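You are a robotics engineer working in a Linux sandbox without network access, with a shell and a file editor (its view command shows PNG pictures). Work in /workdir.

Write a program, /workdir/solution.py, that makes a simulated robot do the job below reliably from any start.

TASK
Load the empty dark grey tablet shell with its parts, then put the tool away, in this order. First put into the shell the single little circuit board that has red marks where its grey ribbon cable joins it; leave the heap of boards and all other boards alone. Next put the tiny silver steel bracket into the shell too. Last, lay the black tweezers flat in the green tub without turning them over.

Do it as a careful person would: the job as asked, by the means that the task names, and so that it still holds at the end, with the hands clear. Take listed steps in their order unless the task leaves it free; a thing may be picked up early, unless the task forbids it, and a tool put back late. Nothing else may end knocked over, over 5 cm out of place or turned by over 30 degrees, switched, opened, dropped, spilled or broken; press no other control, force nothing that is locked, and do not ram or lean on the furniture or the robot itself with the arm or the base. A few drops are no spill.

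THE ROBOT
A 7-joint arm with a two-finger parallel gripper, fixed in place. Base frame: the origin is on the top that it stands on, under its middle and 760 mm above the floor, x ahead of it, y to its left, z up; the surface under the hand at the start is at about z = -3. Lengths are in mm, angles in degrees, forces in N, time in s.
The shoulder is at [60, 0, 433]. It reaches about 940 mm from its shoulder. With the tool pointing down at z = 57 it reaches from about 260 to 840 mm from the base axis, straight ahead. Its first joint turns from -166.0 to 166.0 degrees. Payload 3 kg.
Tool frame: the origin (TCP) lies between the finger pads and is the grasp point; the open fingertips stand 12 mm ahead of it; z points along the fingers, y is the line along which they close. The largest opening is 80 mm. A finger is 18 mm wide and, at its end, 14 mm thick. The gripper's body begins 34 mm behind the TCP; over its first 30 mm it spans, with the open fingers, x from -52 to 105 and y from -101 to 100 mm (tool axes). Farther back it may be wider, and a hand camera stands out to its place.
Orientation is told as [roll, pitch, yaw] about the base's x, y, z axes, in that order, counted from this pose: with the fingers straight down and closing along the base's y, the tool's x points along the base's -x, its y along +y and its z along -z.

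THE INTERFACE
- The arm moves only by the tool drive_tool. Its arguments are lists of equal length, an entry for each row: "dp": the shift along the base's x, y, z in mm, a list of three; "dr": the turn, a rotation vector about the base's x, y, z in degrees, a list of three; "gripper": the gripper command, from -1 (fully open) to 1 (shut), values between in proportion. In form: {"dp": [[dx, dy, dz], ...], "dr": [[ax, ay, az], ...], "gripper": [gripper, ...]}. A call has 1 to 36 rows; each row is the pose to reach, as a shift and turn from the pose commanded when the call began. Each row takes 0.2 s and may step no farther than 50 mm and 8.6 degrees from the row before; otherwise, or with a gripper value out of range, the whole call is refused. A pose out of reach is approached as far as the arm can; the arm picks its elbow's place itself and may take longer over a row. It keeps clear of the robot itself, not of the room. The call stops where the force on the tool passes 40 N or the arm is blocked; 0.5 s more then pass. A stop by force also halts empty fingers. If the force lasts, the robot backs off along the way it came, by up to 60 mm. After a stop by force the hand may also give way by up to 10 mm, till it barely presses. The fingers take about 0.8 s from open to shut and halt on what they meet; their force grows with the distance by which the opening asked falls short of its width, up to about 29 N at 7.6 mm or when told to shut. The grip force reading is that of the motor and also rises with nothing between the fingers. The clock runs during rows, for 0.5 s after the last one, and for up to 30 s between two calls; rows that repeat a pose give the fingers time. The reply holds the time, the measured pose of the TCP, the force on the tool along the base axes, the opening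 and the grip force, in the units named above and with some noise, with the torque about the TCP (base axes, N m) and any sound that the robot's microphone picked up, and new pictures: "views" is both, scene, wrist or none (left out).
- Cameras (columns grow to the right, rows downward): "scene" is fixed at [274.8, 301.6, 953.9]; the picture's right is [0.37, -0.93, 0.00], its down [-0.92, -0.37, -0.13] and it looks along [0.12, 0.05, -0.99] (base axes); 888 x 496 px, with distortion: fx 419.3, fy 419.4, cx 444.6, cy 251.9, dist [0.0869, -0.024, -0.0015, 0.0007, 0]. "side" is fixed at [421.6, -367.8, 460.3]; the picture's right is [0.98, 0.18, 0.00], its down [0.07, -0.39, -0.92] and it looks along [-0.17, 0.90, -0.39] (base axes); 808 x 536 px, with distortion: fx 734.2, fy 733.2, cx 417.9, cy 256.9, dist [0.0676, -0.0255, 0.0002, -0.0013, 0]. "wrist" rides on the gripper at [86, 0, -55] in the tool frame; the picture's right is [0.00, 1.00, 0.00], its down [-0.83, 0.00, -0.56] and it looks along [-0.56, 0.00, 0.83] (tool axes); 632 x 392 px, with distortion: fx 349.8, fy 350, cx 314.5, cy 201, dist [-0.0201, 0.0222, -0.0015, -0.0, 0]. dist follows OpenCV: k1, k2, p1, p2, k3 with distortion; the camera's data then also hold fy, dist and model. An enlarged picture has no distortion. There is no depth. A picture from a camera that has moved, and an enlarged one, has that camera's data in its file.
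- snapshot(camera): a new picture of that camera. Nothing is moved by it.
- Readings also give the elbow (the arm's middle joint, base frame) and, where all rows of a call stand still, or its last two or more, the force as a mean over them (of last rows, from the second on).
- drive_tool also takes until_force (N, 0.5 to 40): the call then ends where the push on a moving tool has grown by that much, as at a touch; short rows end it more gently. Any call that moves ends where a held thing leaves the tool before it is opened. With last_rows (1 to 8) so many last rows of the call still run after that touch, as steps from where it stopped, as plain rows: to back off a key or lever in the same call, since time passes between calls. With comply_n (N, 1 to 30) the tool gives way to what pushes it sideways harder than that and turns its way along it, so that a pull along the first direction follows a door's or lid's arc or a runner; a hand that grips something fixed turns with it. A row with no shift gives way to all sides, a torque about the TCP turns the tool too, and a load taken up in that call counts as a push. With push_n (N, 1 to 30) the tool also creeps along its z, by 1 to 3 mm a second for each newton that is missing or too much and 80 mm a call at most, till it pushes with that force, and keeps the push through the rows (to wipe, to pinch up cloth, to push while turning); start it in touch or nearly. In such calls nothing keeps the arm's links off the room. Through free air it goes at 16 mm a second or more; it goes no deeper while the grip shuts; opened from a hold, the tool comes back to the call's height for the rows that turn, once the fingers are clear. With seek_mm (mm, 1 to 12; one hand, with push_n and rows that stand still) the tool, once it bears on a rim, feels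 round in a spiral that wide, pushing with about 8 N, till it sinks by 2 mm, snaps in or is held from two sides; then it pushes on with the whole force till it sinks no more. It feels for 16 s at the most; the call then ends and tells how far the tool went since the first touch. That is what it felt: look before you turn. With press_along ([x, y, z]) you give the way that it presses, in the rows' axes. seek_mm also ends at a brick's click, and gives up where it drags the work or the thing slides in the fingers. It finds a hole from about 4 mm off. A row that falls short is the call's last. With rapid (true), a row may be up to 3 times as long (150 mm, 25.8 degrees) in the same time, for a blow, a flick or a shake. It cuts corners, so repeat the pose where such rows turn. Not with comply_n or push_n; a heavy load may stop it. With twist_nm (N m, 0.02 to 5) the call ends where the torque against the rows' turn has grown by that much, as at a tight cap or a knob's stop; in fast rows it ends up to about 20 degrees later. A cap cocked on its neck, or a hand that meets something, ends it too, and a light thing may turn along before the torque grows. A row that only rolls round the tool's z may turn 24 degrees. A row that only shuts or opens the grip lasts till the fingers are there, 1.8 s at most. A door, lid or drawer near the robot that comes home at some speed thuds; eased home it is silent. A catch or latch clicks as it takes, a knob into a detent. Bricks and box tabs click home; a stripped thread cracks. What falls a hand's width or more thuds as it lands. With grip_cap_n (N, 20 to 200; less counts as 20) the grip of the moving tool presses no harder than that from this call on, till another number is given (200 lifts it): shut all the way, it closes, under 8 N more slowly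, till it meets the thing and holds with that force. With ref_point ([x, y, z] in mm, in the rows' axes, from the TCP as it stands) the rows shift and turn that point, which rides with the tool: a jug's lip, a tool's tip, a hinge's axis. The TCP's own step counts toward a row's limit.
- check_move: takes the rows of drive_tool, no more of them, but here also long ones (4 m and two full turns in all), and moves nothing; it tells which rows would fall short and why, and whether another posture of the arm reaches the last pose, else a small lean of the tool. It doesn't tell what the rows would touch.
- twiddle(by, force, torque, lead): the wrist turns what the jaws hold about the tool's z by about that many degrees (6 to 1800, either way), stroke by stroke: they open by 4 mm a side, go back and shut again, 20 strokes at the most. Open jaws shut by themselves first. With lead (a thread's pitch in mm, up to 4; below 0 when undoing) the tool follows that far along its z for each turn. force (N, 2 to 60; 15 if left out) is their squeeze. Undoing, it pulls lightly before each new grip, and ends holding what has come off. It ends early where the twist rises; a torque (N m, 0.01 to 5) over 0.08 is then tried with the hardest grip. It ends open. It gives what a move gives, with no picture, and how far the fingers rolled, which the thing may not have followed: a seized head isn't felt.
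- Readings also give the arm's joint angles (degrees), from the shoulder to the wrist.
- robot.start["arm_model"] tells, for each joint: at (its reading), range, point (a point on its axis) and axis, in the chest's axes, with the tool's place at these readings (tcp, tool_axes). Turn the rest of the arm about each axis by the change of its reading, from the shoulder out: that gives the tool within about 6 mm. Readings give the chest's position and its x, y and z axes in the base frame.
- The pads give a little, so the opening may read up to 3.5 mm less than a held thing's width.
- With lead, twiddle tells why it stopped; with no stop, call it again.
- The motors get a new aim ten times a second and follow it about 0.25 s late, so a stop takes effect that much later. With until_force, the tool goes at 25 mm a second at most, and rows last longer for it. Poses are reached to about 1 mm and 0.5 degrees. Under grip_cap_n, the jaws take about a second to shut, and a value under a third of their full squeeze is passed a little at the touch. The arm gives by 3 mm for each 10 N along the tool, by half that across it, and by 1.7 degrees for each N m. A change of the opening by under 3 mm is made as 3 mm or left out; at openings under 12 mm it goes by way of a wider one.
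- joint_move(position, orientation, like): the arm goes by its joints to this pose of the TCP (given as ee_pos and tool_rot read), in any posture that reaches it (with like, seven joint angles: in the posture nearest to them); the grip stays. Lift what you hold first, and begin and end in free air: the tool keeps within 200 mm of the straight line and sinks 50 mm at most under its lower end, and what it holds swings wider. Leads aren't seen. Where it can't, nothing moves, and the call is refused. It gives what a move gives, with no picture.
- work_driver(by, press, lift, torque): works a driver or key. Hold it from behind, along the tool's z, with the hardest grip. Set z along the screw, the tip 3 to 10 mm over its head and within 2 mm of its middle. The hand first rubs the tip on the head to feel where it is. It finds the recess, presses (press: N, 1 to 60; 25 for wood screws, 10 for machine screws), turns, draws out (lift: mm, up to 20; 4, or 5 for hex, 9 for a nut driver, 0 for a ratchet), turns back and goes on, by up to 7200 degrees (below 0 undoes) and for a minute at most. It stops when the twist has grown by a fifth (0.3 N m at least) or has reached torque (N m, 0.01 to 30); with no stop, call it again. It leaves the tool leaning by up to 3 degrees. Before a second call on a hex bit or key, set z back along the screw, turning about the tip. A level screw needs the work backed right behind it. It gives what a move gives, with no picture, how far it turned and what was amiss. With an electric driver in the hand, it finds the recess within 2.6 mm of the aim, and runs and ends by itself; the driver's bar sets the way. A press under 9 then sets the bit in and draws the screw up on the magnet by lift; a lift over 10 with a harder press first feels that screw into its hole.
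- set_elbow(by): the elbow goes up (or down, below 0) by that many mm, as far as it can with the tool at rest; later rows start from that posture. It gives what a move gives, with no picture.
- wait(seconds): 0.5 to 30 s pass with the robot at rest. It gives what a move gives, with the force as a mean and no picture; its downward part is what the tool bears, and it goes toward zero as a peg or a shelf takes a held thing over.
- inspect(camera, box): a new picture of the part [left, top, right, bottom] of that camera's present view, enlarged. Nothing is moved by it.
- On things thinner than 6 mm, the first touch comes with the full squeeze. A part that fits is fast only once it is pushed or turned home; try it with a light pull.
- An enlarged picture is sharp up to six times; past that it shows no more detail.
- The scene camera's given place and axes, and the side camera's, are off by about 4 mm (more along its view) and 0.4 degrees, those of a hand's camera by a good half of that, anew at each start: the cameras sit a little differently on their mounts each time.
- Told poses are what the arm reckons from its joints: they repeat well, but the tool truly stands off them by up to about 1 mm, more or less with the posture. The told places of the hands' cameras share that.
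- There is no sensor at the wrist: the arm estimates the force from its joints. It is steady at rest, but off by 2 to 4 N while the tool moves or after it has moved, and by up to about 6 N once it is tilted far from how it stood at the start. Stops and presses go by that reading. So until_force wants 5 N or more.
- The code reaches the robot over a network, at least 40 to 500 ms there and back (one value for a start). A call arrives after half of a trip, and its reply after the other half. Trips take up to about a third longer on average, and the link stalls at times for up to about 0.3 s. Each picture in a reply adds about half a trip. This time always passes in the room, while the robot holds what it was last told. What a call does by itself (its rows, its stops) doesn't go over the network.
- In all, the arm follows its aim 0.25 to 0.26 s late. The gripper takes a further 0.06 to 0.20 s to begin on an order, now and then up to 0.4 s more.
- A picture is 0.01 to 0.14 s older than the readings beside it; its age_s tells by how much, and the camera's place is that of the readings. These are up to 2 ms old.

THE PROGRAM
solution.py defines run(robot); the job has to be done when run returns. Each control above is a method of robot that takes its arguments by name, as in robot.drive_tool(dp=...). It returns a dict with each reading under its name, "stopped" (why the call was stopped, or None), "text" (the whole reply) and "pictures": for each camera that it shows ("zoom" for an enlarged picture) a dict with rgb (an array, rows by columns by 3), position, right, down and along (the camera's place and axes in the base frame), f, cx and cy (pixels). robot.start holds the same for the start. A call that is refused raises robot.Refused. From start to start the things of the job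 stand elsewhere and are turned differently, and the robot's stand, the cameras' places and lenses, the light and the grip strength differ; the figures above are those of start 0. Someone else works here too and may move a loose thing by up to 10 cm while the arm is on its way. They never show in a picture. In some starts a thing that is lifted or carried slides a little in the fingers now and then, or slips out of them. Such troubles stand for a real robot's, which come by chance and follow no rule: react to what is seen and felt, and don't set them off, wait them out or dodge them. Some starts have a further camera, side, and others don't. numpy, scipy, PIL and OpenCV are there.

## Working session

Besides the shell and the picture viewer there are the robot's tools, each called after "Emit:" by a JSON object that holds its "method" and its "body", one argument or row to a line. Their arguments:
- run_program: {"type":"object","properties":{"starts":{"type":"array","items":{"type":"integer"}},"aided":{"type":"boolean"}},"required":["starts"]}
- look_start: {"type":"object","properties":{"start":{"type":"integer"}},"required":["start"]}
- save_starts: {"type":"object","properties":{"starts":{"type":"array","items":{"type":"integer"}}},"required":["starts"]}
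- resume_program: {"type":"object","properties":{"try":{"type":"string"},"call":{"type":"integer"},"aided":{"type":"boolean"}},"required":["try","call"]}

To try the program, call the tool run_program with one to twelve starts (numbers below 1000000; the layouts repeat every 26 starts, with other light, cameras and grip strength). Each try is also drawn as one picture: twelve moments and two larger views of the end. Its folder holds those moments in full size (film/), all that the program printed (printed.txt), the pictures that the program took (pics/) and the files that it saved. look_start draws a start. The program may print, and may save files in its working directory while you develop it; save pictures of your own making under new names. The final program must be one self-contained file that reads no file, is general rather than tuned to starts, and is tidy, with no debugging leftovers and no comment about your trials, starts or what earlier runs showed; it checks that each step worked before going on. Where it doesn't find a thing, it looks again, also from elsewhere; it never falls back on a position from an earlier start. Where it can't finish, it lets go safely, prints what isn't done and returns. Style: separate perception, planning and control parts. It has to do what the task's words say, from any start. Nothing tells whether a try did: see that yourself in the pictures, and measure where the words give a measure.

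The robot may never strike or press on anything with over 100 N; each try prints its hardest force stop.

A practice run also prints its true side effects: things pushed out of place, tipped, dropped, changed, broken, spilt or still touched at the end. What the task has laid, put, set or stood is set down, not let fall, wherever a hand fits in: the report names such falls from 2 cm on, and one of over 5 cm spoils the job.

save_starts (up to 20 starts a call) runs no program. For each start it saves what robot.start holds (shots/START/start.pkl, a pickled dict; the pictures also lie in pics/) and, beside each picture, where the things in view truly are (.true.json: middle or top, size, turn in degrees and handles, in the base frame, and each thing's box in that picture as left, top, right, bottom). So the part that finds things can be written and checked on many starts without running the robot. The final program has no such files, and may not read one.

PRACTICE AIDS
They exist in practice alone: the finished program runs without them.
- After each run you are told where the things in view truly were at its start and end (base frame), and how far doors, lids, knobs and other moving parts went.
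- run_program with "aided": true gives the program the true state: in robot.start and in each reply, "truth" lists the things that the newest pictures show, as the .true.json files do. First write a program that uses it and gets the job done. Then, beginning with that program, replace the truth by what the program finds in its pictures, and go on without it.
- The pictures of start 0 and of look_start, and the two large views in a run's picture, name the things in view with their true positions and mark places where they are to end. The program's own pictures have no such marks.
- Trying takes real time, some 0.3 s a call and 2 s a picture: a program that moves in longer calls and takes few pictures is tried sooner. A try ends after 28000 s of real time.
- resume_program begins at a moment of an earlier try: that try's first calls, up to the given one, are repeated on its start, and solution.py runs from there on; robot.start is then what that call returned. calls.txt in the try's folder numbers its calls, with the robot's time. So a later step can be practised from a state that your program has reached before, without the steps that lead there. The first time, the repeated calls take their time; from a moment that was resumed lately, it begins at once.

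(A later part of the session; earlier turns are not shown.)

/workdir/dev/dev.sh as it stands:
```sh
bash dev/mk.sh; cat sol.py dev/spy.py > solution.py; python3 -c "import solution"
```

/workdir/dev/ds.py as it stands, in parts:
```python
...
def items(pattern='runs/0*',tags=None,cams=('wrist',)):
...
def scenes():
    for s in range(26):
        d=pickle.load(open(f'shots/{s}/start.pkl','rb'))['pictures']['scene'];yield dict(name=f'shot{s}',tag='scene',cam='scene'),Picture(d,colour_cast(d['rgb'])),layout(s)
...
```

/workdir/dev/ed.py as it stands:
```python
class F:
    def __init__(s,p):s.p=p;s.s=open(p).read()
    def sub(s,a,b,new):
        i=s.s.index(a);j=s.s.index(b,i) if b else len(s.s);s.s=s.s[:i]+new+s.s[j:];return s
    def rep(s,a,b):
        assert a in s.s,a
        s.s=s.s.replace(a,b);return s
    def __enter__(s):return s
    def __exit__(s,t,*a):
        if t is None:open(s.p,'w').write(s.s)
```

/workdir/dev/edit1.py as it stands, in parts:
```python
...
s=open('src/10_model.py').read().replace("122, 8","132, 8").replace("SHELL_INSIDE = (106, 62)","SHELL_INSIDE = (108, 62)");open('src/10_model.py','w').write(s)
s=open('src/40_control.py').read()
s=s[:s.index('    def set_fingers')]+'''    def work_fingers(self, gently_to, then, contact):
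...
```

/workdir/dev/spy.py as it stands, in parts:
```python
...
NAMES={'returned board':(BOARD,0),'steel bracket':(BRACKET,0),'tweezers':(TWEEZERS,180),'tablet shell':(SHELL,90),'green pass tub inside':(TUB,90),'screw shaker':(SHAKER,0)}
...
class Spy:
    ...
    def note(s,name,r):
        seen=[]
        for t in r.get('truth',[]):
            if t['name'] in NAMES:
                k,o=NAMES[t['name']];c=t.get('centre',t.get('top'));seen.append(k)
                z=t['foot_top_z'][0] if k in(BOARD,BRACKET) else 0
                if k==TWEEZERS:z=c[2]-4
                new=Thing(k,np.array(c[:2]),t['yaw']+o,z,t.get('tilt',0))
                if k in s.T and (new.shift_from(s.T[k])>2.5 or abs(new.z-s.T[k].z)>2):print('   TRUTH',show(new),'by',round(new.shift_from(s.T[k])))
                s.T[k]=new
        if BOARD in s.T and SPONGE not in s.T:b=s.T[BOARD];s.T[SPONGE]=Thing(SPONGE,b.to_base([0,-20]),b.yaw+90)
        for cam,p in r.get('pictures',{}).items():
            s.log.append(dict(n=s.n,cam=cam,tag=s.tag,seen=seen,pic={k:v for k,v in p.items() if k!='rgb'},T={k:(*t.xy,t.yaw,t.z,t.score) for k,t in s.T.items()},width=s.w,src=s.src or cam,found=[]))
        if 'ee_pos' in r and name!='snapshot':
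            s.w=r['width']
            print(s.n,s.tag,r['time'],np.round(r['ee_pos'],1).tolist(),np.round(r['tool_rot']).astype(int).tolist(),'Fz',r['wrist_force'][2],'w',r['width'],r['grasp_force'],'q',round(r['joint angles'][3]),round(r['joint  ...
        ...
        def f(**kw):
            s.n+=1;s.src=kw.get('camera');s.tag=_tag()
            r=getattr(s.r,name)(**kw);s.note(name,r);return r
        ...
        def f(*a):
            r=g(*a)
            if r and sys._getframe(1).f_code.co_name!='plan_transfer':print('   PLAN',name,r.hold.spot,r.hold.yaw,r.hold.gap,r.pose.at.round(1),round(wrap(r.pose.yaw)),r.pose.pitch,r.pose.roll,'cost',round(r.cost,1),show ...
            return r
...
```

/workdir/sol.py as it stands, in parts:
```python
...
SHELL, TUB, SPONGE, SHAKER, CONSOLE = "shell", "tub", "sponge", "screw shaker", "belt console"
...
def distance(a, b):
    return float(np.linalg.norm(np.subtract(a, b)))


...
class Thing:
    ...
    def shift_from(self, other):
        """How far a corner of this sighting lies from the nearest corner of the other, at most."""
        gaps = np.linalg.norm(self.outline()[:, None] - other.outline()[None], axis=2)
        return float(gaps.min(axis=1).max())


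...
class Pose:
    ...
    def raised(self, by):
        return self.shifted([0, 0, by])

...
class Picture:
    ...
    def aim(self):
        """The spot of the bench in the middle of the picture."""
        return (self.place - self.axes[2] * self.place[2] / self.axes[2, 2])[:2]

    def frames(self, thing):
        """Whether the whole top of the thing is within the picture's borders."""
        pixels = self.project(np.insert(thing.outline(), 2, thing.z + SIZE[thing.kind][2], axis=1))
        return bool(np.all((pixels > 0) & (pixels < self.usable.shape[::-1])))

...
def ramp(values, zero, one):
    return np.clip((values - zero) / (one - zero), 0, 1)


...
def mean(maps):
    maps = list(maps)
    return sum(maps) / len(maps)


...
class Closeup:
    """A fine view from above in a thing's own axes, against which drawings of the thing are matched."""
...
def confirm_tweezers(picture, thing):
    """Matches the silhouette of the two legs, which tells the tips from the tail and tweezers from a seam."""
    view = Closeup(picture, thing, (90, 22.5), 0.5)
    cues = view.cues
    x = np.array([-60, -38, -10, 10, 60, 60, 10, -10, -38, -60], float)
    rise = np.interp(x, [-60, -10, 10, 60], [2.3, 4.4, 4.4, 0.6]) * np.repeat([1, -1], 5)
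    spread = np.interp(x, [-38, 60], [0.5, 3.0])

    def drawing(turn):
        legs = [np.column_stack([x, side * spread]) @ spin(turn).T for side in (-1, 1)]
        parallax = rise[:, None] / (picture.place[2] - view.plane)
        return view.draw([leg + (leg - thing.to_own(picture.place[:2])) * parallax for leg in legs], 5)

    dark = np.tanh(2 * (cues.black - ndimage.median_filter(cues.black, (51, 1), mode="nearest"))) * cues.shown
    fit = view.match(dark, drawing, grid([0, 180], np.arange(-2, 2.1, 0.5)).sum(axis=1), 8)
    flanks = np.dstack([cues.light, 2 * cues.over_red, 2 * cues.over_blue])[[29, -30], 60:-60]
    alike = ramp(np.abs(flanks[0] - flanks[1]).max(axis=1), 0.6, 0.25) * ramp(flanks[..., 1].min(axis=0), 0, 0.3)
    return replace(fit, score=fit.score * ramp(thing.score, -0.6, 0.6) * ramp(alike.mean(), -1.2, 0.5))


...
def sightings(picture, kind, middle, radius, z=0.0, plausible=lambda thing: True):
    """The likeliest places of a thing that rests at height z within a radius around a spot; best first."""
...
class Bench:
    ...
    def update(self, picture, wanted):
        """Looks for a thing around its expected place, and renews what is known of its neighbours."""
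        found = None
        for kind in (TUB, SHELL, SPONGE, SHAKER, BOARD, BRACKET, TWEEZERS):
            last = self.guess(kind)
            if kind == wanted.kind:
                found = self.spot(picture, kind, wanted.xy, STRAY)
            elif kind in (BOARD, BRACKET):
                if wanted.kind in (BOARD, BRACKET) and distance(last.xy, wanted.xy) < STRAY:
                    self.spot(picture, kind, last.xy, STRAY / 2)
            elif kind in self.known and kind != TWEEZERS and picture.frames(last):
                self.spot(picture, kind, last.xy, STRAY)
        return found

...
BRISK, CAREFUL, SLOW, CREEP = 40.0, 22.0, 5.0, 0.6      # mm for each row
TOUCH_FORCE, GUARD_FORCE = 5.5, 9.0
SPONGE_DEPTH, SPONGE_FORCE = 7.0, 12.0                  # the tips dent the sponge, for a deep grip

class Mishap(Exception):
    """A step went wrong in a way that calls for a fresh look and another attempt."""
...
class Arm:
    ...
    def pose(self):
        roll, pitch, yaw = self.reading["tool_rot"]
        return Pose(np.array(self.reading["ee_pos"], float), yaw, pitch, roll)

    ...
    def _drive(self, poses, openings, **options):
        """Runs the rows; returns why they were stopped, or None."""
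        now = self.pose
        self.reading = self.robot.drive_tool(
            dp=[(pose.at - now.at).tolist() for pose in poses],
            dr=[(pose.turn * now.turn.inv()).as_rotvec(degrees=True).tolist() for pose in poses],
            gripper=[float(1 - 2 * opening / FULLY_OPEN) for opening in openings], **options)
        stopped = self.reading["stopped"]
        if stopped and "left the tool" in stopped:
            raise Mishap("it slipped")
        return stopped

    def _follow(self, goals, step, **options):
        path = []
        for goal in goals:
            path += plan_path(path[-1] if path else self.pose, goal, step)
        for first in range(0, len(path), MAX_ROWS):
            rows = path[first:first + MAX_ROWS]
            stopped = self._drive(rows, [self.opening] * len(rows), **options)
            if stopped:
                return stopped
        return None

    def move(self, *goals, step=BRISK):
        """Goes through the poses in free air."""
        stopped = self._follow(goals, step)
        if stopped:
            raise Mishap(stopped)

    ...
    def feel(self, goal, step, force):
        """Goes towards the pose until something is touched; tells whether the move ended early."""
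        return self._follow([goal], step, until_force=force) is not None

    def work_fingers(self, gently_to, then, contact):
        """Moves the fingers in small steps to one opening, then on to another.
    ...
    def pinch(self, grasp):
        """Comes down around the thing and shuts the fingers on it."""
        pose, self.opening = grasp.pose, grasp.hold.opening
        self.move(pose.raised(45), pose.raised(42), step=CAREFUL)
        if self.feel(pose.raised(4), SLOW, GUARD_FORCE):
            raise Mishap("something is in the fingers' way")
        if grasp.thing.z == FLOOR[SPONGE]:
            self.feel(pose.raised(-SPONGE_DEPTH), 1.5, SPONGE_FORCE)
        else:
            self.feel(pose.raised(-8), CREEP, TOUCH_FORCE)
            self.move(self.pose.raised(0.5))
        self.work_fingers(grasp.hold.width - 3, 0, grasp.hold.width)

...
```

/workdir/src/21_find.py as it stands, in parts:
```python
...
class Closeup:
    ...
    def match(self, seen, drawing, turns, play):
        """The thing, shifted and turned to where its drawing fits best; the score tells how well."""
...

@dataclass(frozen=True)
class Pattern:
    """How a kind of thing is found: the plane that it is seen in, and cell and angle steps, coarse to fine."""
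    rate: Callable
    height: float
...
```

Emit:
{"method": "resume_program", "body": {
  "try": "011_start4",
  "call": 7,
  "aided": true
}}

```text
start 4: the program crashed; ended at 155 s after 82 calls; force stops 0; side effects: reel board is still touched; sponge is still touched; picture: runs/013_start4/film.png
truly, at the start (base frame, mm): returned board middle [417.0, 531.0, 34.0], turned -45.0 degrees; tablet shell middle [230.0, 384.0, 5.0], turned 134.0 degrees; steel bracket middle [392.0, 475.0, 34.0], turned -165.0 degrees; tweezers middle [601.0, 400.0, 4.0], turned -95.0 degrees; green pass tub inside top [375.0, 262.0, 2.0], turned 135.0 degrees; charging board middle [51.0, 553.0, 13.0], turned 83.0 degrees; charging board middle [61.0, 584.0, 19.0], turned 81.0 degrees; charging board middle [43.0, 573.0, 15.0], turned 75.0 degrees; charging board middle [69.0, 540.0, 1.0], turned 97.0 degrees; charging board middle [59.0, 577.0, 11.0], turned 77.0 degrees; charging board middle [63.0, 563.0, 5.0], turned 87.0 degrees; charging board middle [85.0, 596.0, 17.0], turned 88.0 degrees; charging board middle [26.0, 541.0, 3.0], turned 81.0 degrees; charging board middle [8.0, 554.0, 10.0], turned 71.0 degrees; charging board middle [65.0, 606.0, 20.0], turned 68.0 degrees; charging board middle [80.0, 587.0, 9.0], turned 84.0 degrees
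truly, at the end (base frame, mm): returned board middle [417.0, 535.0, 33.0], turned -44.0 degrees; tablet shell middle [230.0, 384.0, 5.0], turned 134.0 degrees; steel bracket middle [405.0, 490.0, 33.0], turned 179.0 degrees; tweezers middle [601.0, 400.0, 4.0], turned -95.0 degrees; green pass tub inside top [375.0, 262.0, 2.0], turned 135.0 degrees; sponge middle [408.0, 526.0, 16.0]; ribbon cable middle [451.0, 504.0, 29.0], turned to 6.2 degrees (shut 0.0, open 120.0); ribbon cable middle [498.0, 460.0, 17.0], turned to 9.6 degrees (shut 0.0, open 120.0); earth cord middle [279.0, 629.0, 2.0]; strap snap middle [224.0, 551.0, 11.0], turned -1.0 degrees; wrist strap middle [186.0, 552.0, 11.0], its own corners [[219.0, 553.0, 1.0], [218.0, 549.0, 1.0], [218.0, 549.0, 22.0], [218.0, 553.0, 22.0]], 17% lying open; tweezer leg middle [598.0, 402.0, 4.0], turned to -0.0 degrees (shut 0.0, open 3.0); green pass tub middle [375.0, 262.0, 18.0], turned 135.0 degrees; foam sheet middle [174.0, 362.0, 0.0], its own corners [[351.0, 401.0, 1.0], [203.0, 519.0, 1.0], [-2.0, 322.0, -2.0], [145.0, 204.0, -2.0]], 100% lying open; charging board middle [101.0, 605.0, 3.0], turned 90.0 degrees; charging board middle [91.0, 576.0, 2.0], turned 80.0 degrees
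truly, parts that move: ribbon cable turns from 0 (shut) to 120 (open) degrees: 4.4 at the start, 4.3 to 4.6 on the way, 4.4 at the end; ribbon cable turns from 0 (shut) to 120 (open) degrees: 8.2 at the start, 8.2 to 8.9 on the way, 8.9 at the end; tweezer leg turns from 0 (shut) to 3 (open) degrees: -0 at the start, -0 to -0 on the way, -0 at the end; ribbon cable turns from 0 (shut) to 120 (open) degrees: -8.6 at the start, -8.6 to -8.6 on the way, -8.6 at the end; ribbon cable turns from 0 (shut) to 120 (open) degrees: 3.9 at the start, 3.9 to 3.9 on the way, 3.9 at the end; ribbon cable turns from 0 (shut) to 120 (open) degrees: 16.5 at the start, 16.5 to 16.5 on the way, 16.5 at the end; ribbon cable turns from 0 (shut) to 120 (open) degrees: 7.1 at the start, 7 to 7.1 on the way, 7 at the end; ribbon cable turns from 0 (shut) to 120 (open) degrees: 6.8 at the start, 6.8 to 6.8 on the way, 6.8 at the end
9 sp [402.0, 515.0, 16.0] bd [418.0, 530.0, 47.0] 1 br [392.0, 475.0, 34.0] 0
A (2, 0) 4.5 0 sponge in board axes [ -0.7 -21.9]
   down 41.2 6.2 sp [401.0, 515.0, 16.0] bd [417.0, 530.0, 34.0] 1 br [392.0, 475.0, 33.0] 0
   shut 40.4 4.0 43.2 sp [402.0, 515.0, 16.0] bd [417.0, 529.0, 33.0] 2 br [395.0, 478.0, 35.0] 9
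   up   52.5 sp [400.0, 514.0, 16.0] bd [417.0, 529.0, 45.0] 3 br [391.0, 475.0, 34.0] 0
A (2, 0) 7 0 sponge in board axes [ -0.4 -24. ]
   down 39.2 6.1 sp [398.0, 512.0, 16.0] bd [415.0, 529.0, 33.0] 2 br [391.0, 474.0, 33.0] 0
   shut 38.5 5.1 43.2 sp [399.0, 513.0, 16.0] bd [415.0, 528.0, 33.0] 2 br [395.0, 478.0, 34.0] 13
   up   50.6 sp [397.0, 512.0, 20.0] bd [415.0, 529.0, 45.0] 2 br [390.0, 473.0, 34.0] 5
A (2, 0) 4.5 1 sponge in board axes [ -1.2 -26.1]
   down 40.5 3.4 sp [396.0, 511.0, 16.0] bd [414.0, 530.0, 33.0] 1 br [390.0, 474.0, 34.0] 2
   shut 40.7 3.5 43.2 sp [396.0, 511.0, 16.0] bd [414.0, 529.0, 33.0] 1 br [392.0, 476.0, 34.0] 5
   up   53.3 sp [396.0, 512.0, 16.0] bd [414.0, 530.0, 45.0] 1 br [392.0, 475.0, 34.0] 0
A (2, 0) 7 1 sponge in board axes [ -1.8 -25.4]
   down 38.8 6.7 sp [395.0, 510.0, 16.0] bd [412.0, 528.0, 33.0] 2 br [392.0, 474.0, 33.0] 0
   shut 38.6 6.2 43.2 sp [395.0, 510.0, 16.0] bd [412.0, 529.0, 33.0] 2 br [393.0, 476.0, 33.0] 5
   up   51.2 sp [395.0, 511.0, 20.0] bd [411.0, 529.0, 45.0] 3 br [392.0, 474.0, 35.0] 6
B (0, 15.5) 7 0 sponge in board axes [ -0.7 -12.7]
   down 39.9 5.6 sp [408.0, 526.0, 16.0] bd [418.0, 535.0, 33.0] 2 br [406.0, 489.0, 34.0] 0
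   shut 39.9 5.4 24.0 sp [408.0, 526.0, 16.0] bd [418.0, 536.0, 32.0] 3 br [406.0, 489.0, 34.0] 2
   up   51.0 sp [408.0, 526.0, 16.0] bd [417.0, 535.0, 43.0] 4 br [406.0, 488.0, 34.0] 0
B (0, -15.5) 7 0 sponge in board axes [ -0.7 -12.7]
   down 40.5 6.2 sp [408.0, 526.0, 16.0] bd [417.0, 535.0, 33.0] 1 br [406.0, 489.0, 33.0] 0
Traceback (most recent call last):
  File "solution.py", line 1267, in run
    arm.work_fingers(w-3,0,w)
    ~~~~~~~~~~~~~~~~^^^^^^^^^
  File "solution.py", line 1062, in work_fingers
    self._drive([self.pose.raised(by) for by in rise], steps)
    ~~~~~~~~~~~^^^^^^^^^^^^^^^^^^^^^^^^^^^^^^^^^^^^^^^^^^^^^^
  File "solution.py", line 1022, in _drive
    raise Mishap("it slipped")
<run_path>.Mishap: it slipped
```

```bash
cd /workdir && cut -c1-260 runs/013_start4/printed.txt | grep -v "^ *$" | sed 's/\.0//g'
```

```text
A (2, 0) 3 0 sponge in board axes [  0.7 -20.5]
   down 42.4 3.8 sp [403, 516, 16] bd [417, 530, 34] 1 br [392, 475, 33] 1
   shut 42.1 4.4 43.2 sp [404, 517, 17] bd [417, 531, 33] 1 br [396, 479, 36] 9
   up   55.9 sp [402, 515, 16] bd [418, 530, 47] 1 br [392, 475, 34] 0
A (2, 0) 4.5 0 sponge in board axes [ -0.7 -21.9]
   down 41.2 6.2 sp [401, 515, 16] bd [417, 530, 34] 1 br [392, 475, 33] 0
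   shut 40.4 4 43.2 sp [402, 515, 16] bd [417, 529, 33] 2 br [395, 478, 35] 9
   up   52.5 sp [400, 514, 16] bd [417, 529, 45] 3 br [391, 475, 34] 0
A (2, 0) 7 0 sponge in board axes [ -0.4 -24. ]
   down 39.2 6.1 sp [398, 512, 16] bd [415, 529, 33] 2 br [391, 474, 33] 0
   shut 38.5 5.1 43.2 sp [399, 513, 16] bd [415, 528, 33] 2 br [395, 478, 34] 13
   up   50.6 sp [397, 512, 20] bd [415, 529, 45] 2 br [390, 473, 34] 5
A (2, 0) 4.5 1 sponge in board axes [ -1.2 -26.1]
   down 40.5 3.4 sp [396, 511, 16] bd [414, 530, 33] 1 br [390, 474, 34] 2
   shut 40.7 3.5 43.2 sp [396, 511, 16] bd [414, 529, 33] 1 br [392, 476, 34] 5
   up   53.3 sp [396, 512, 16] bd [414, 530, 45] 1 br [392, 475, 34] 0
A (2, 0) 7 1 sponge in board axes [ -1.8 -25.4]
   down 38.8 6.7 sp [395, 510, 16] bd [412, 528, 33] 2 br [392, 474, 33] 0
   shut 38.6 6.2 43.2 sp [395, 510, 16] bd [412, 529, 33] 2 br [393, 476, 33] 5
   up   51.2 sp [395, 511, 20] bd [411, 529, 45] 3 br [392, 474, 35] 6
B (0, 15.5) 7 0 sponge in board axes [ -0.7 -12.7]
   down 39.9 5.6 sp [408, 526, 16] bd [418, 535, 33] 2 br [406, 489, 34] 0
   shut 39.9 5.4 24 sp [408, 526, 16] bd [418, 536, 32] 3 br [406, 489, 34] 2
   up   51 sp [408, 526, 16] bd [417, 535, 43] 4 br [406, 488, 34] 0
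B (0, -15.5) 7 0 sponge in board axes [ -0.7 -12.7]
   down 40.5 6.2 sp [408, 526, 16] bd [417, 535, 33] 1 br [406, 489, 33] 0
Traceback (most recent call last):
  File "solution.py", line 1267, in run
    arm.work_fingers(w-3,0,w)
    ~~~~~~~~~~~~~~~~^^^^^^^^^
  File "solution.py", line 1062, in work_fingers
    self._drive([self.pose.raised(by) for by in rise], steps)
    ~~~~~~~~~~~^^^^^^^^^^^^^^^^^^^^^^^^^^^^^^^^^^^^^^^^^^^^^^
  File "solution.py", line 1022, in _drive
    raise Mishap("it slipped")
<run_path>.Mishap: it slipped
```

```bash
cd /workdir && cat > dev/e.py <<'E'
import sys;sys.path.insert(0,'dev')
from ed import F
with F('src/40_control.py') as f:
    f.rep('''        stopped = self.reading["stopped"]
        if stopped and "left the tool" in stopped:
            raise Mishap("it slipped")
        return stopped
''','''        return self.reading["stopped"]
''')
    f.rep('''            if stopped:
                return stopped
        return None''','''            if stopped and "left the tool" in stopped:
                raise Mishap("it slipped")
            if stopped:
                return stopped
        return None''')
    f.rep('''        self._drive([self.pose.raised(by) for by in rise], steps)
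''','''        poses = [self.pose.raised(by) for by in rise]
        if self._drive(poses, steps):
            self._drive(poses[-3:], steps[-3:])
''')
    f.rep('''            self.feel(pose.raised(-SPONGE_DEPTH), 1.5, SPONGE_FORCE)
''','''            self.move(pose.raised(0.3), step=SLOW)
            self.work_fingers(width + 2.5, width + 2.5, width)
            self.feel(pose.raised(-SPONGE_DEPTH), 1.5, SPONGE_FORCE)
''')
    f.rep('pose, self.opening = grasp.pose, grasp.hold.opening','pose, width, self.opening = grasp.pose, grasp.hold.width, grasp.hold.opening')
    f.rep('self.work_fingers(grasp.hold.width - 3, 0, grasp.hold.width)','self.work_fingers(width - 3, 0, width)')
    f.rep('= 7.0, 12.0','= 4.5, 12.0')
with F('src/22_bench.py') as f:
    f.rep('kind != TWEEZERS and picture.frames(last):','kind != TWEEZERS and distance(last.xy, wanted.xy) < 170 and picture.frames(last):')
with F('src/21_find.py') as f:
    f.rep('''    return replace(fit, score=fit.score * ramp(thing.score, -0.6, 0.6) * ramp(alike.mean(), -1.2, 0.5))''','''    green = Closeup(picture, fit, (50, 8), 1).cues.over_red
    greener = np.median(green[5:-5].min(axis=0) - 0.6 * green[[0, -1]].mean(axis=0))
    DBG.append((fit,greener))
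    doubts = ramp(thing.score, -0.6, 0.6) * ramp(alike.mean(), -1.2, 0.5)
    return replace(fit, score=fit.score * doubts)''')
    f.s+='DBG=[]\n'
with F('dev/spy.py') as f:
    f.rep('''            if t['name'] in NAMES:''','''            if t['name']=='sponge':
                c=np.array(t['centre'])
                if abs(c[2]-16)>1.5 or np.linalg.norm(c-s.__dict__.get('sp',c))>3:print('   SPONGE',c)
                s.sp=c
            if t['name'] in NAMES:''')
E
python3 dev/e.py; bash dev/mk.sh; cat > dev/t1.py <<'E'
from ds import *
import sol
cv2.setNumThreads(1)
def pc(a):return np.percentile(a,[0,5,25,50,75,95,100]).round(2) if len(a) else None
for name,src,rad in (('scene',scenes(),420),('survey',items('runs/00[89]*',['survey tweezers']),260),('close',items('runs/0[01]*',['close tweezers','done tweezers','view tweezers']),130)):
    g=[];b=[]
    for l,P,T in src:
        t=T[TWEEZERS];sol.DBG.clear()
        S=sightings(P,TWEEZERS,T[TUB].xy if name=='scene' else P.aim(),rad,0,lambda x:280<np.linalg.norm(x.xy)<1000)
        for s in S:
            gr=[v for f,v in sol.DBG if np.allclose(f.xy,s.xy)][0]
            if s.shift_from(t)<25:g.append(gr)
            elif s.score>.42:b.append(gr)
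    print(name,'true',len(g),pc(g),'false',len(b),pc(b))
E
python3 dev/t1.py
```

```text
scene true 21 [-0.11 -0.06 -0.05 -0.03 -0.01  0.01  0.02] false 86 [-0.43 -0.33 -0.18  0.    0.17  0.42  0.52]
survey true 13 [-0.14 -0.14 -0.14 -0.11 -0.09 -0.07 -0.07] false 34 [-0.29 -0.23 -0.1   0.    0.09  0.3   0.38]
close true 35 [-0.31 -0.26 -0.23 -0.13 -0.11 -0.06 -0.05] false 71 [-0.25 -0.12 -0.02  0.07  0.2   0.36  0.53]
```

```bash
cd /workdir && cat > dev/e.py <<'E'
import sys;sys.path.insert(0,'dev')
from ed import F
with F('src/21_find.py') as f:
    f.rep('DBG=[]\n','')
    f.sub('    greener = np.median','\n\n\n@dataclass','''    shadow = np.median(green[5:-5].min(axis=0) - 0.6 * green[[0, -1]].mean(axis=0))    # keeps the ground's hue
    trust = ramp(thing.score, -0.6, 0.6) * ramp(alike.mean(), -1.2, 0.5) * ramp(shadow, 0.3, -0.03)
    return replace(fit, score=fit.score * trust)''')
E
python3 dev/e.py; bash dev/dev.sh; cat > dev/summ.py <<'E'
import sys,glob,re
for pat in sys.argv[1:]:
  for run in sorted(glob.glob('runs/%03d_*'%int(pat))):
    L=[l.rstrip() for l in open(run+'/printed.txt') if l.strip()];o=[];best={}
    for l in L:
        m=re.match(r'   SEEN (\d+) (\w+[ a-z]*?) (NONE|\[.*?\] yaw \S+ z (\S+) s (\S+)(?: err (\S+))?)',l)
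        if m:
            if m[1]!='0' and m[2]!='screw shaker':best.setdefault(m[2],[]).append('#%s-'%m[1] if m[3]=='NONE' else m[5].lstrip('0')+('/%.0f'%float(m[6]) if m[6] else ''))
        elif re.match(r'\d',l):
            if any(w in l for w in('left','short','heard','blocked','passed')):o.append(re.sub(r'Fz.*? q','q',l)[:190])
        elif 'SPONGE' in l or not l.startswith('   '):o.append(l.strip()[:4] if l.startswith('Done') else l.strip()[:150])
    print(run[5:],'; '.join(k[:3]+' '+' '.join(v) for k,v in best.items()));print('    ',' | '.join(o))
E
```

```text
(no output)
```

Emit:
{"method": "run_program", "body": {
  "starts": [0,4,5,6,7,10],
  "aided": true
}}

```text
start 0: the program ran to its end; ended at 210 s after 84 calls; force stops 0; side effects: none; picture: runs/014_start0/film.png
truly, at the start (base frame, mm): returned board middle [417.0, 601.0, 34.0], turned -45.0 degrees; tablet shell middle [236.0, 449.0, 5.0], turned -45.0 degrees; steel bracket middle [371.0, 588.0, 34.0], turned -161.0 degrees; tweezers middle [523.0, 249.0, 4.0], turned 148.0 degrees; green pass tub inside top [375.0, 332.0, 2.0], turned 135.0 degrees; foam sheet middle [174.0, 432.0, 0.0], its own corners [[351.0, 472.0, 1.0], [203.0, 590.0, 1.0], [-2.0, 393.0, -2.0], [145.0, 275.0, -2.0]], 100% lying open; charging board middle [51.0, 624.0, 13.0], turned 83.0 degrees; charging board middle [26.0, 611.0, 3.0], turned 81.0 degrees; charging board middle [-10.0, 608.0, 3.0], turned 67.0 degrees; charging board middle [8.0, 624.0, 10.0], turned 71.0 degrees; belt tray middle [-131.0, 460.0, 4.0], turned 135.0 degrees; charging board middle [69.0, 611.0, 1.0], turned 97.0 degrees; charging board middle [43.0, 644.0, 15.0], turned 75.0 degrees; charging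 board middle [63.0, 634.0, 5.0], turned 87.0 degrees; charging board middle [61.0, 655.0, 19.0], turned 81.0 degrees; face-down charging board middle [-6.0, 634.0, 5.0], turned 64.0 degrees
truly, at the end (base frame, mm): returned board middle [200.0, 419.0, 5.0], turned 26.0 degrees; tablet shell middle [236.0, 449.0, 5.0], turned -45.0 degrees; steel bracket middle [233.0, 476.0, 5.0], turned -155.0 degrees; tweezers middle [372.0, 335.0, 6.0], turned 45.0 degrees; green pass tub inside top [375.0, 332.0, 2.0], turned 135.0 degrees; green pass tub middle [375.0, 332.0, 18.0], turned 135.0 degrees; tweezer leg middle [373.0, 332.0, 6.0], turned to -0.0 degrees (shut 0.0, open 3.0); ribbon cable middle [301.0, 467.0, 5.0], turned to -2.5 degrees (shut 0.0, open 120.0); ribbon cable middle [241.0, 439.0, 4.0], turned to 0.6 degrees (shut 0.0, open 120.0); emergency stop middle [554.0, 109.0, 86.0], slid to 0.0 (shut 0.0, open 6.0); foam sheet middle [174.0, 432.0, 0.0], its own corners [[351.0, 472.0, 1.0], [203.0, 590.0, 1.0], [-2.0, 393.0, -2.0], [145.0, 275.0, -2.0]], 100% lying open; sponge middle [401.0, 586.0, 16.0]; screw shaker middle [668.0, 336.0, 15.0], turned 155.0 degrees; belt speed dial middle [563.0, 18.0, 65.0], turned to 0.0 degrees (shut 0.0, open 90.0); belt stop button middle [617.0, 55.0, 62.0], slid to -0.0 (shut 0.0, open 4.0); strap snap middle [224.0, 622.0, 11.0], turned -1.0 degrees
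truly, parts that move: ribbon cable turns from 0 (shut) to 120 (open) degrees: 4.4 at the start, 4.4 to 4.4 on the way, 4.4 at the end; ribbon cable turns from 0 (shut) to 120 (open) degrees: 8.2 at the start, 8.2 to 8.8 on the way, 8.8 at the end; ribbon cable turns from 0 (shut) to 120 (open) degrees: -8.6 at the start, -8.6 to -8.6 on the way, -8.6 at the end; ribbon cable turns from 0 (shut) to 120 (open) degrees: 4 at the start, 4 to 4 on the way, 4 at the end; ribbon cable turns from 0 (shut) to 120 (open) degrees: 10 at the start, 10 to 10 on the way, 10 at the end; ribbon cable turns from 0 (shut) to 120 (open) degrees: 3.1 at the start, 3.1 to 3.1 on the way, 3.1 at the end; ribbon cable turns from 0 (shut) to 120 (open) degrees: 10 at the start, 10 to 10 on the way, 10 at the end; ribbon cable turns from 0 (shut) to 120 (open) degrees: 13.7 at the start, 13.7 to 13.7 on the way, 13.7 at the end

start 4: the program ran to its end; ended at 284 s after 102 calls; force stops 0; side effects: none; picture: runs/014_start4/film.png
truly, at the start (base frame, mm): returned board middle [417.0, 531.0, 34.0], turned -45.0 degrees; tablet shell middle [230.0, 384.0, 5.0], turned 134.0 degrees; steel bracket middle [392.0, 475.0, 34.0], turned -165.0 degrees; tweezers middle [601.0, 400.0, 4.0], turned -95.0 degrees; green pass tub inside top [375.0, 262.0, 2.0], turned 135.0 degrees; charging board middle [51.0, 553.0, 13.0], turned 83.0 degrees; charging board middle [61.0, 584.0, 19.0], turned 81.0 degrees; charging board middle [43.0, 573.0, 15.0], turned 75.0 degrees; charging board middle [69.0, 540.0, 1.0], turned 97.0 degrees; charging board middle [59.0, 577.0, 11.0], turned 77.0 degrees; charging board middle [63.0, 563.0, 5.0], turned 87.0 degrees;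 charging board middle [85.0, 596.0, 17.0], turned 88.0 degrees; charging board middle [26.0, 541.0, 3.0], turned 81.0 degrees; charging board middle [8.0, 554.0, 10.0], turned 71.0 degrees; charging board middle [65.0, 606.0, 20.0], turned 68.0 degrees; charging board middle [80.0, 587.0, 9.0], turned 84.0 degrees
truly, at the end (base frame, mm): returned board middle [196.0, 351.0, 5.0], turned 24.0 degrees; tablet shell middle [230.0, 384.0, 5.0], turned 134.0 degrees; steel bracket middle [232.0, 414.0, 5.0], turned -156.0 degrees; tweezers middle [373.0, 261.0, 6.0], turned -135.0 degrees; green pass tub inside top [375.0, 262.0, 2.0], turned 135.0 degrees; green pass tub middle [375.0, 262.0, 18.0], turned 135.0 degrees; tweezer leg middle [372.0, 264.0, 6.0], turned to -0.0 degrees (shut 0.0, open 3.0); ribbon cable middle [298.0, 397.0, 4.0], turned to -0.6 degrees (shut 0.0, open 120.0); ribbon cable middle [238.0, 370.0, 4.0], turned to 0.6 degrees (shut 0.0, open 120.0); foam sheet middle [174.0, 362.0, 0.0], its own corners [[351.0, 401.0, 1.0], [203.0, 519.0, 1.0], [-2.0, 322.0, -2.0], [145.0, 204.0, -2.0]], 100% lying open; emergency stop middle [554.0, 38.0, 86.0], slid to 0.0 (shut 0.0, open 6.0); sponge middle [401.0, 515.0, 16.0]; screw shaker middle [668.0, 265.0, 15.0], turned 155.0 degrees; strap snap middle [224.0, 551.0, 11.0], turned -1.0 degrees; wrist strap middle [186.0, 552.0, 11.0], its own corners [[219.0, 553.0, 1.0], [218.0, 549.0, 1.0], [218.0, 549.0, 22.0], [218.0, 553.0, 22.0]], 17% lying open; belt speed dial middle [563.0, -52.0, 65.0], turned to 0.0 degrees (shut 0.0, open 90.0)
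truly, parts that move: ribbon cable turns from 0 (shut) to 120 (open) degrees: 4.4 at the start, 4.4 to 4.4 on the way, 4.4 at the end; ribbon cable turns from 0 (shut) to 120 (open) degrees: 8.2 at the start, 8.2 to 8.9 on the way, 8.9 at the end; tweezer leg turns from 0 (shut) to 3 (open) degrees: -0 at the start, -0 to 2.8 on the way, -0 at the end; ribbon cable turns from 0 (shut) to 120 (open) degrees: -8.6 at the start, -8.6 to -8.6 on the way, -8.6 at the end; ribbon cable turns from 0 (shut) to 120 (open) degrees: 4.6 at the start, 3.6 to 4.6 on the way, 3.6 at the end; ribbon cable turns from 0 (shut) to 120 (open) degrees: 9.2 at the start, 9.2 to 9.2 on the way, 9.2 at the end; ribbon cable turns from 0 (shut) to 120 (open) degrees: 9.3 at the start, 9.3 to 9.3 on the way, 9.3 at the end; ribbon cable turns from 0 (shut) to 120 (open) degrees: 3.2 at the start, 3.2 to 3.2 on the way, 3.2 at the end

start 5: the program ran to its end; ended at 179 s after 76 calls; force stops 0; side effects: none; picture: runs/014_start5/film.png
truly, at the start (base frame, mm): returned board middle [417.0, 531.0, 34.0], turned -45.0 degrees; tablet shell middle [204.0, 389.0, 5.0], turned 56.0 degrees; steel bracket middle [377.0, 501.0, 34.0], turned -117.0 degrees; tweezers middle [510.0, 193.0, 4.0], turned -70.0 degrees; green pass tub inside top [375.0, 262.0, 2.0], turned 135.0 degrees; emergency stop middle [554.0, 38.0, 86.0], slid to 0.0 (shut 0.0, open 6.0); green pass tub middle [375.0, 262.0, 18.0], turned 135.0 degrees; tweezer leg middle [507.0, 194.0, 4.0], turned to -0.0 degrees (shut 0.0, open 3.0); belt speed dial middle [563.0, -52.0, 65.0], turned to 0.0 degrees (shut 0.0, open 90.0); belt stop button middle [617.0, -16.0, 62.0], slid to -0.0 (shut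 0.0, open 4.0); belt mains switch middle [607.0, -96.0, 65.0], turned to 90.0 degrees (shut 0.0, open 90.0); belt start button middle [652.0, -51.0, 62.0], slid to -0.0 (shut 0.0, open 4.0); screw shaker middle [668.0, 265.0, 15.0], turned 155.0 degrees; ribbon cable middle [388.0, -144.0, 3.0], turned to -0.6 degrees (shut 0.0, open 120.0); ribbon cable middle [495.0, 452.0, 21.0], turned to 8.2 degrees (shut 0.0, open 120.0); foam sheet middle [174.0, 362.0, 0.0], its own corners [[351.0, 401.0, 1.0], [203.0, 519.0, 1.0], [-2.0, 322.0, -2.0], [145.0, 204.0, -2.0]], 100% lying open
truly, at the end (base frame, mm): returned board middle [172.0, 410.0, 5.0], turned -15.0 degrees; tablet shell middle [203.0, 389.0, 5.0], turned 56.0 degrees; steel bracket middle [212.0, 359.0, 5.0], turned 175.0 degrees; tweezers middle [372.0, 263.0, 6.0], turned 46.0 degrees; green pass tub inside top [375.0, 262.0, 2.0], turned 135.0 degrees; green pass tub middle [375.0, 262.0, 18.0], turned 135.0 degrees; tweezer leg middle [373.0, 259.0, 6.0], turned to -0.0 degrees (shut 0.0, open 3.0); ribbon cable middle [280.0, 382.0, 4.0], turned to -0.6 degrees (shut 0.0, open 120.0); ribbon cable middle [216.0, 399.0, 4.0], turned to 0.6 degrees (shut 0.0, open 120.0); foam sheet middle [174.0, 362.0, 0.0], its own corners [[351.0, 401.0, 1.0], [203.0, 519.0, 1.0], [-2.0, 322.0, -2.0], [145.0, 204.0, -2.0]], 100% lying open; emergency stop middle [554.0, 38.0, 86.0], slid to 0.0 (shut 0.0, open 6.0); sponge middle [404.0, 518.0, 16.0]; screw shaker middle [668.0, 265.0, 15.0], turned 155.0 degrees; strap snap middle [224.0, 551.0, 11.0], turned -1.0 degrees; wrist strap middle [186.0, 552.0, 11.0], its own corners [[219.0, 553.0, 1.0], [218.0, 549.0, 1.0], [218.0, 549.0, 22.0], [218.0, 553.0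, 22.0]], 17% lying open; belt speed dial middle [563.0, -52.0, 65.0], turned to 0.0 degrees (shut 0.0, open 90.0)
truly, parts that move: emergency stop slides from 0 (shut) to 6 (open) mm: 0 at the start, 0 to 0 on the way, 0 at the end; tweezer leg turns from 0 (shut) to 3 (open) degrees: -0 at the start, -0 to 2.8 on the way, -0 at the end; belt speed dial turns from 0 (shut) to 90 (open) degrees: 0 at the start, 0 to 0 on the way, 0 at the end; belt stop button slides from 0 (shut) to 4 (open) mm: -0 at the start, -0 to -0 on the way, -0 at the end; belt mains switch turns from 0 (shut) to 90 (open) degrees: 90 at the start, 90 to 90 on the way, 90 at the end; belt start button slides from 0 (shut) to 4 (open) mm: -0 at the start, -0 to -0 on the way, -0 at the end; ribbon cable turns from 0 (shut) to 120 (open) degrees: -0.6 at the start, -0.6 to -0.6 on the way, -0.6 at the end; ribbon cable turns from 0 (shut) to 120 (open) degrees: 8.2 at the start, 8.2 to 8.8 on the way, 8.8 at the end

start 6: the program ran to its end; ended at 207 s after 86 calls; force stops 0; side effects: none; picture: runs/014_start6/film.png
truly, at the start (base frame, mm): returned board middle [346.0, 601.0, 34.0], turned -45.0 degrees; tablet shell middle [185.0, 435.0, 5.0], turned 142.0 degrees; steel bracket middle [315.0, 604.0, 34.0], turned 27.0 degrees; tweezers middle [424.0, 523.0, 4.0], turned 152.0 degrees; green pass tub inside top [304.0, 332.0, 2.0], turned 135.0 degrees; emergency stop middle [484.0, 109.0, 86.0], slid to 0.0 (shut 0.0, open 6.0); belt stop button middle [546.0, 55.0, 62.0], slid to -0.0 (shut 0.0, open 4.0); screw shaker middle [598.0, 336.0, 15.0], turned 155.0 degrees; belt speed dial middle [492.0, 18.0, 65.0], turned to 0.0 degrees (shut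 0.0, open 90.0); belt start button middle [581.0, 20.0, 62.0], slid to -0.0 (shut 0.0, open 4.0); green pass tub middle [304.0, 332.0, 18.0], turned 135.0 degrees; belt mains switch middle [536.0, -25.0, 65.0], turned to 90.0 degrees (shut 0.0, open 90.0); ribbon cable middle [425.0, 523.0, 21.0], turned to 8.2 degrees (shut 0.0, open 120.0); tweezer leg middle [426.0, 525.0, 4.0], turned to -0.0 degrees (shut 0.0, open 3.0); ribbon cable middle [379.0, 569.0, 31.0], turned to 4.4 degrees (shut 0.0, open 120.0); test button middle [684.0, -72.0, 57.0], slid to -0.0 (shut 0.0, open 4.0)
truly, at the end (base frame, mm): returned board middle [197.0, 474.0, 5.0], turned -108.0 degrees; tablet shell middle [185.0, 436.0, 5.0], turned 142.0 degrees; steel bracket middle [144.0, 428.0, 5.0], turned 63.0 degrees; tweezers middle [301.0, 330.0, 6.0], turned 45.0 degrees; green pass tub inside top [304.0, 332.0, 2.0], turned 135.0 degrees; green pass tub middle [304.0, 332.0, 18.0], turned 135.0 degrees; tweezer leg middle [302.0, 327.0, 6.0], turned to -0.0 degrees (shut 0.0, open 3.0); ribbon cable middle [162.0, 368.0, 5.0], turned to -2.9 degrees (shut 0.0, open 120.0); ribbon cable middle [183.0, 431.0, 4.0], turned to 0.6 degrees (shut 0.0, open 120.0); emergency stop middle [484.0, 109.0, 86.0], slid to 0.0 (shut 0.0, open 6.0); foam sheet middle [103.0, 432.0, 0.0], its own corners [[280.0, 472.0, 1.0], [133.0, 590.0, 1.0], [-73.0, 393.0, -2.0], [74.0, 275.0, -2.0]], 100% lying open; sponge middle [330.0, 585.0, 16.0]; screw shaker middle [598.0, 336.0, 15.0], turned 155.0 degrees; belt speed dial middle [492.0, 18.0, 65.0], turned to 0.0 degrees (shut 0.0, open 90.0); belt stop button middle [546.0, 55.0, 62.0], slid to -0.0 (shut 0.0, open 4.0); strap snap middle [153.0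, 622.0, 11.0], turned -1.0 degrees
truly, parts that move: emergency stop slides from 0 (shut) to 6 (open) mm: 0 at the start, 0 to 0 on the way, 0 at the end; belt stop button slides from 0 (shut) to 4 (open) mm: -0 at the start, -0 to -0 on the way, -0 at the end; belt speed dial turns from 0 (shut) to 90 (open) degrees: 0 at the start, 0 to 0 on the way, 0 at the end; belt start button slides from 0 (shut) to 4 (open) mm: -0 at the start, -0 to -0 on the way, -0 at the end; belt mains switch turns from 0 (shut) to 90 (open) degrees: 90 at the start, 90 to 90 on the way, 90 at the end; ribbon cable turns from 0 (shut) to 120 (open) degrees: 8.2 at the start, 8.2 to 9.6 on the way, 9.6 at the end; tweezer leg turns from 0 (shut) to 3 (open) degrees: -0 at the start, -0 to 2.8 on the way, -0 at the end; ribbon cable turns from 0 (shut) to 120 (open) degrees: 4.4 at the start, 4 to 4.4 on the way, 4 at the end

start 7: the program ran to its end; ended at 57 s after 28 calls; force stops 0; side effects: none; picture: runs/014_start7/film.png
truly, at the start (base frame, mm): returned board middle [170.0, 720.0, 34.0], turned 0.0 degrees; tablet shell middle [173.0, 486.0, 5.0], turned -2.0 degrees; steel bracket middle [151.0, 685.0, 34.0], turned -14.0 degrees; tweezers middle [480.0, 513.0, 4.0], turned 162.0 degrees; green pass tub inside top [330.0, 500.0, 2.0], turned 180.0 degrees; charging board middle [-136.0, 447.0, 10.0], turned 116.0 degrees; charging board middle [-137.0, 423.0, 3.0], turned 112.0 degrees; face-down charging board middle [-188.0, 441.0, 8.0], turned 90.0 degrees; face-down charging board middle [-177.0, 423.0, 2.0], turned 97.0 degrees; face-down charging board middle [-153.0, 444.0, 5.0], turned 109.0 degrees; charging board middle [-156.0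, 476.0, 14.0], turned 105.0 degrees; charging board middle [-177.0, 457.0, 7.0], turned 96.0 degrees; charging board middle [-180.0, 477.0, 14.0], turned 87.0 degrees; charging board middle [-125.0, 486.0, 15.0], turned 120.0 degrees; charging board middle [-114.0, 451.0, 3.0], turned 126.0 degrees; charging board middle [-105.0, 477.0, 13.0], turned 128.0 degrees
truly, at the end (base frame, mm): returned board middle [170.0, 720.0, 34.0], turned 0.0 degrees; tablet shell middle [173.0, 486.0, 5.0], turned -2.0 degrees; steel bracket middle [151.0, 685.0, 34.0], turned -14.0 degrees; tweezers middle [480.0, 513.0, 4.0], turned 162.0 degrees; green pass tub inside top [330.0, 500.0, 2.0], turned 180.0 degrees; charging board middle [-105.0, 477.0, 13.0], turned 128.0 degrees; charging board middle [-125.0, 486.0, 15.0], turned 120.0 degrees; charging board middle [-120.0, 506.0, 19.0], turned 126.0 degrees; charging board middle [-136.0, 447.0, 10.0], turned 116.0 degrees; charging board middle [-114.0, 451.0, 3.0], turned 126.0 degrees; charging board middle [-83.0, 481.0, 1.0], turned 142.0 degrees; charging board middle [-116.0, 499.0, 11.0], turned 122.0 degrees; charging board middle [-103.0, 493.0, 5.0], turned 132.0 degrees; charging board middle [-133.0, 466.0, 5.0], turned 122.0 degrees; charging board middle [-137.0, 423.0, 3.0], turned 112.0 degrees; charging board middle [-156.0, 476.0, 14.0], turned 105.0 degrees

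start 10: the program ran to its end; ended at 260 s after 94 calls; force stops 0; side effects: none; picture: runs/014_start10/film.png
truly, at the start (base frame, mm): returned board middle [417.0, 601.0, 34.0], turned -45.0 degrees; tablet shell middle [258.0, 431.0, 5.0], turned 137.0 degrees; steel bracket middle [393.0, 560.0, 34.0], turned -180.0 degrees; tweezers middle [559.0, 470.0, 4.0], turned 87.0 degrees; green pass tub inside top [375.0, 332.0, 2.0], turned 135.0 degrees; emergency stop middle [554.0, 109.0, 86.0], slid to 0.0 (shut 0.0, open 6.0); belt speed dial middle [563.0, 18.0, 65.0], turned to 0.0 degrees (shut 0.0, open 90.0); belt stop button middle [617.0, 55.0, 62.0], slid to -0.0 (shut 0.0, open 4.0); belt mains switch middle [607.0, -25.0, 65.0], turned to 90.0 degrees (shut 0.0, open 90.0); belt start button middle [652.0, 20.0, 62.0], slid to -0.0 (shut 0.0, open 4.0); green pass tub middle [375.0, 332.0, 18.0], turned 135.0 degrees; ribbon cable middle [388.0, -73.0, 3.0], turned to -0.6 degrees (shut 0.0, open 120.0); ribbon cable middle [435.0, -120.0, 3.0], turned to 0.6 degrees (shut 0.0, open 120.0); blue test tub middle [407.0, -124.0, 18.0], turned -135.0 degrees; ribbon cable middle [356.0, -106.0, 3.0], turned to -0.6 degrees (shut 0.0, open 120.0); screw shaker middle [668.0, 336.0, 15.0], turned 155.0 degrees
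truly, at the end (base frame, mm): returned board middle [227.0, 400.0, 5.0], turned 27.0 degrees; tablet shell middle [257.0, 432.0, 5.0], turned 138.0 degrees; steel bracket middle [254.0, 462.0, 5.0], turned -172.0 degrees; tweezers middle [559.0, 470.0, 4.0], turned 87.0 degrees; green pass tub inside top [375.0, 332.0, 2.0], turned 135.0 degrees; tweezer leg middle [562.0, 468.0, 4.0], turned to -0.0 degrees (shut 0.0, open 3.0); screw shaker middle [668.0, 336.0, 15.0], turned 155.0 degrees; sponge middle [402.0, 585.0, 16.0]; green pass tub middle [375.0, 332.0, 18.0], turned 135.0 degrees; ribbon cable middle [327.0, 451.0, 4.0], turned to -0.6 degrees (shut 0.0, open 120.0); ribbon cable middle [268.0, 421.0, 4.0], turned to 0.6 degrees (shut 0.0, open 120.0); emergency stop middle [554.0, 109.0, 86.0], slid to 0.0 (shut 0.0, open 6.0); earth cord middle [279.0, 700.0, 2.0]; strap snap middle [224.0, 622.0, 11.0], turned -1.0 degrees; foam sheet middle [174.0, 432.0, 0.0], its own corners [[351.0, 472.0, 1.0], [203.0, 590.0, 1.0], [-2.0, 393.0, -2.0], [145.0, 275.0, -2.0]], 100% lying open
truly, parts that move: emergency stop slides from 0 (shut) to 6 (open) mm: 0 at the start, 0 to 0 on the way, 0 at the end; belt speed dial turns from 0 (shut) to 90 (open) degrees: 0 at the start, 0 to 0 on the way, 0 at the end; belt stop button slides from 0 (shut) to 4 (open) mm: -0 at the start, -0 to -0 on the way, -0 at the end; belt mains switch turns from 0 (shut) to 90 (open) degrees: 90 at the start, 90 to 90 on the way, 90 at the end; belt start button slides from 0 (shut) to 4 (open) mm: -0 at the start, -0 to -0 on the way, -0 at the end; ribbon cable turns from 0 (shut) to 120 (open) degrees: -0.6 at the start, -0.6 to -0.6 on the way, -0.6 at the end; ribbon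 cable turns from 0 (shut) to 120 (open) degrees: 0.6 at the start, 0.6 to 0.6 on the way, 0.6 at the end; ribbon cable turns from 0 (shut) to 120 (open) degrees: -0.6 at the start, -0.6 to -0.6 on the way, -0.6 at the end
```

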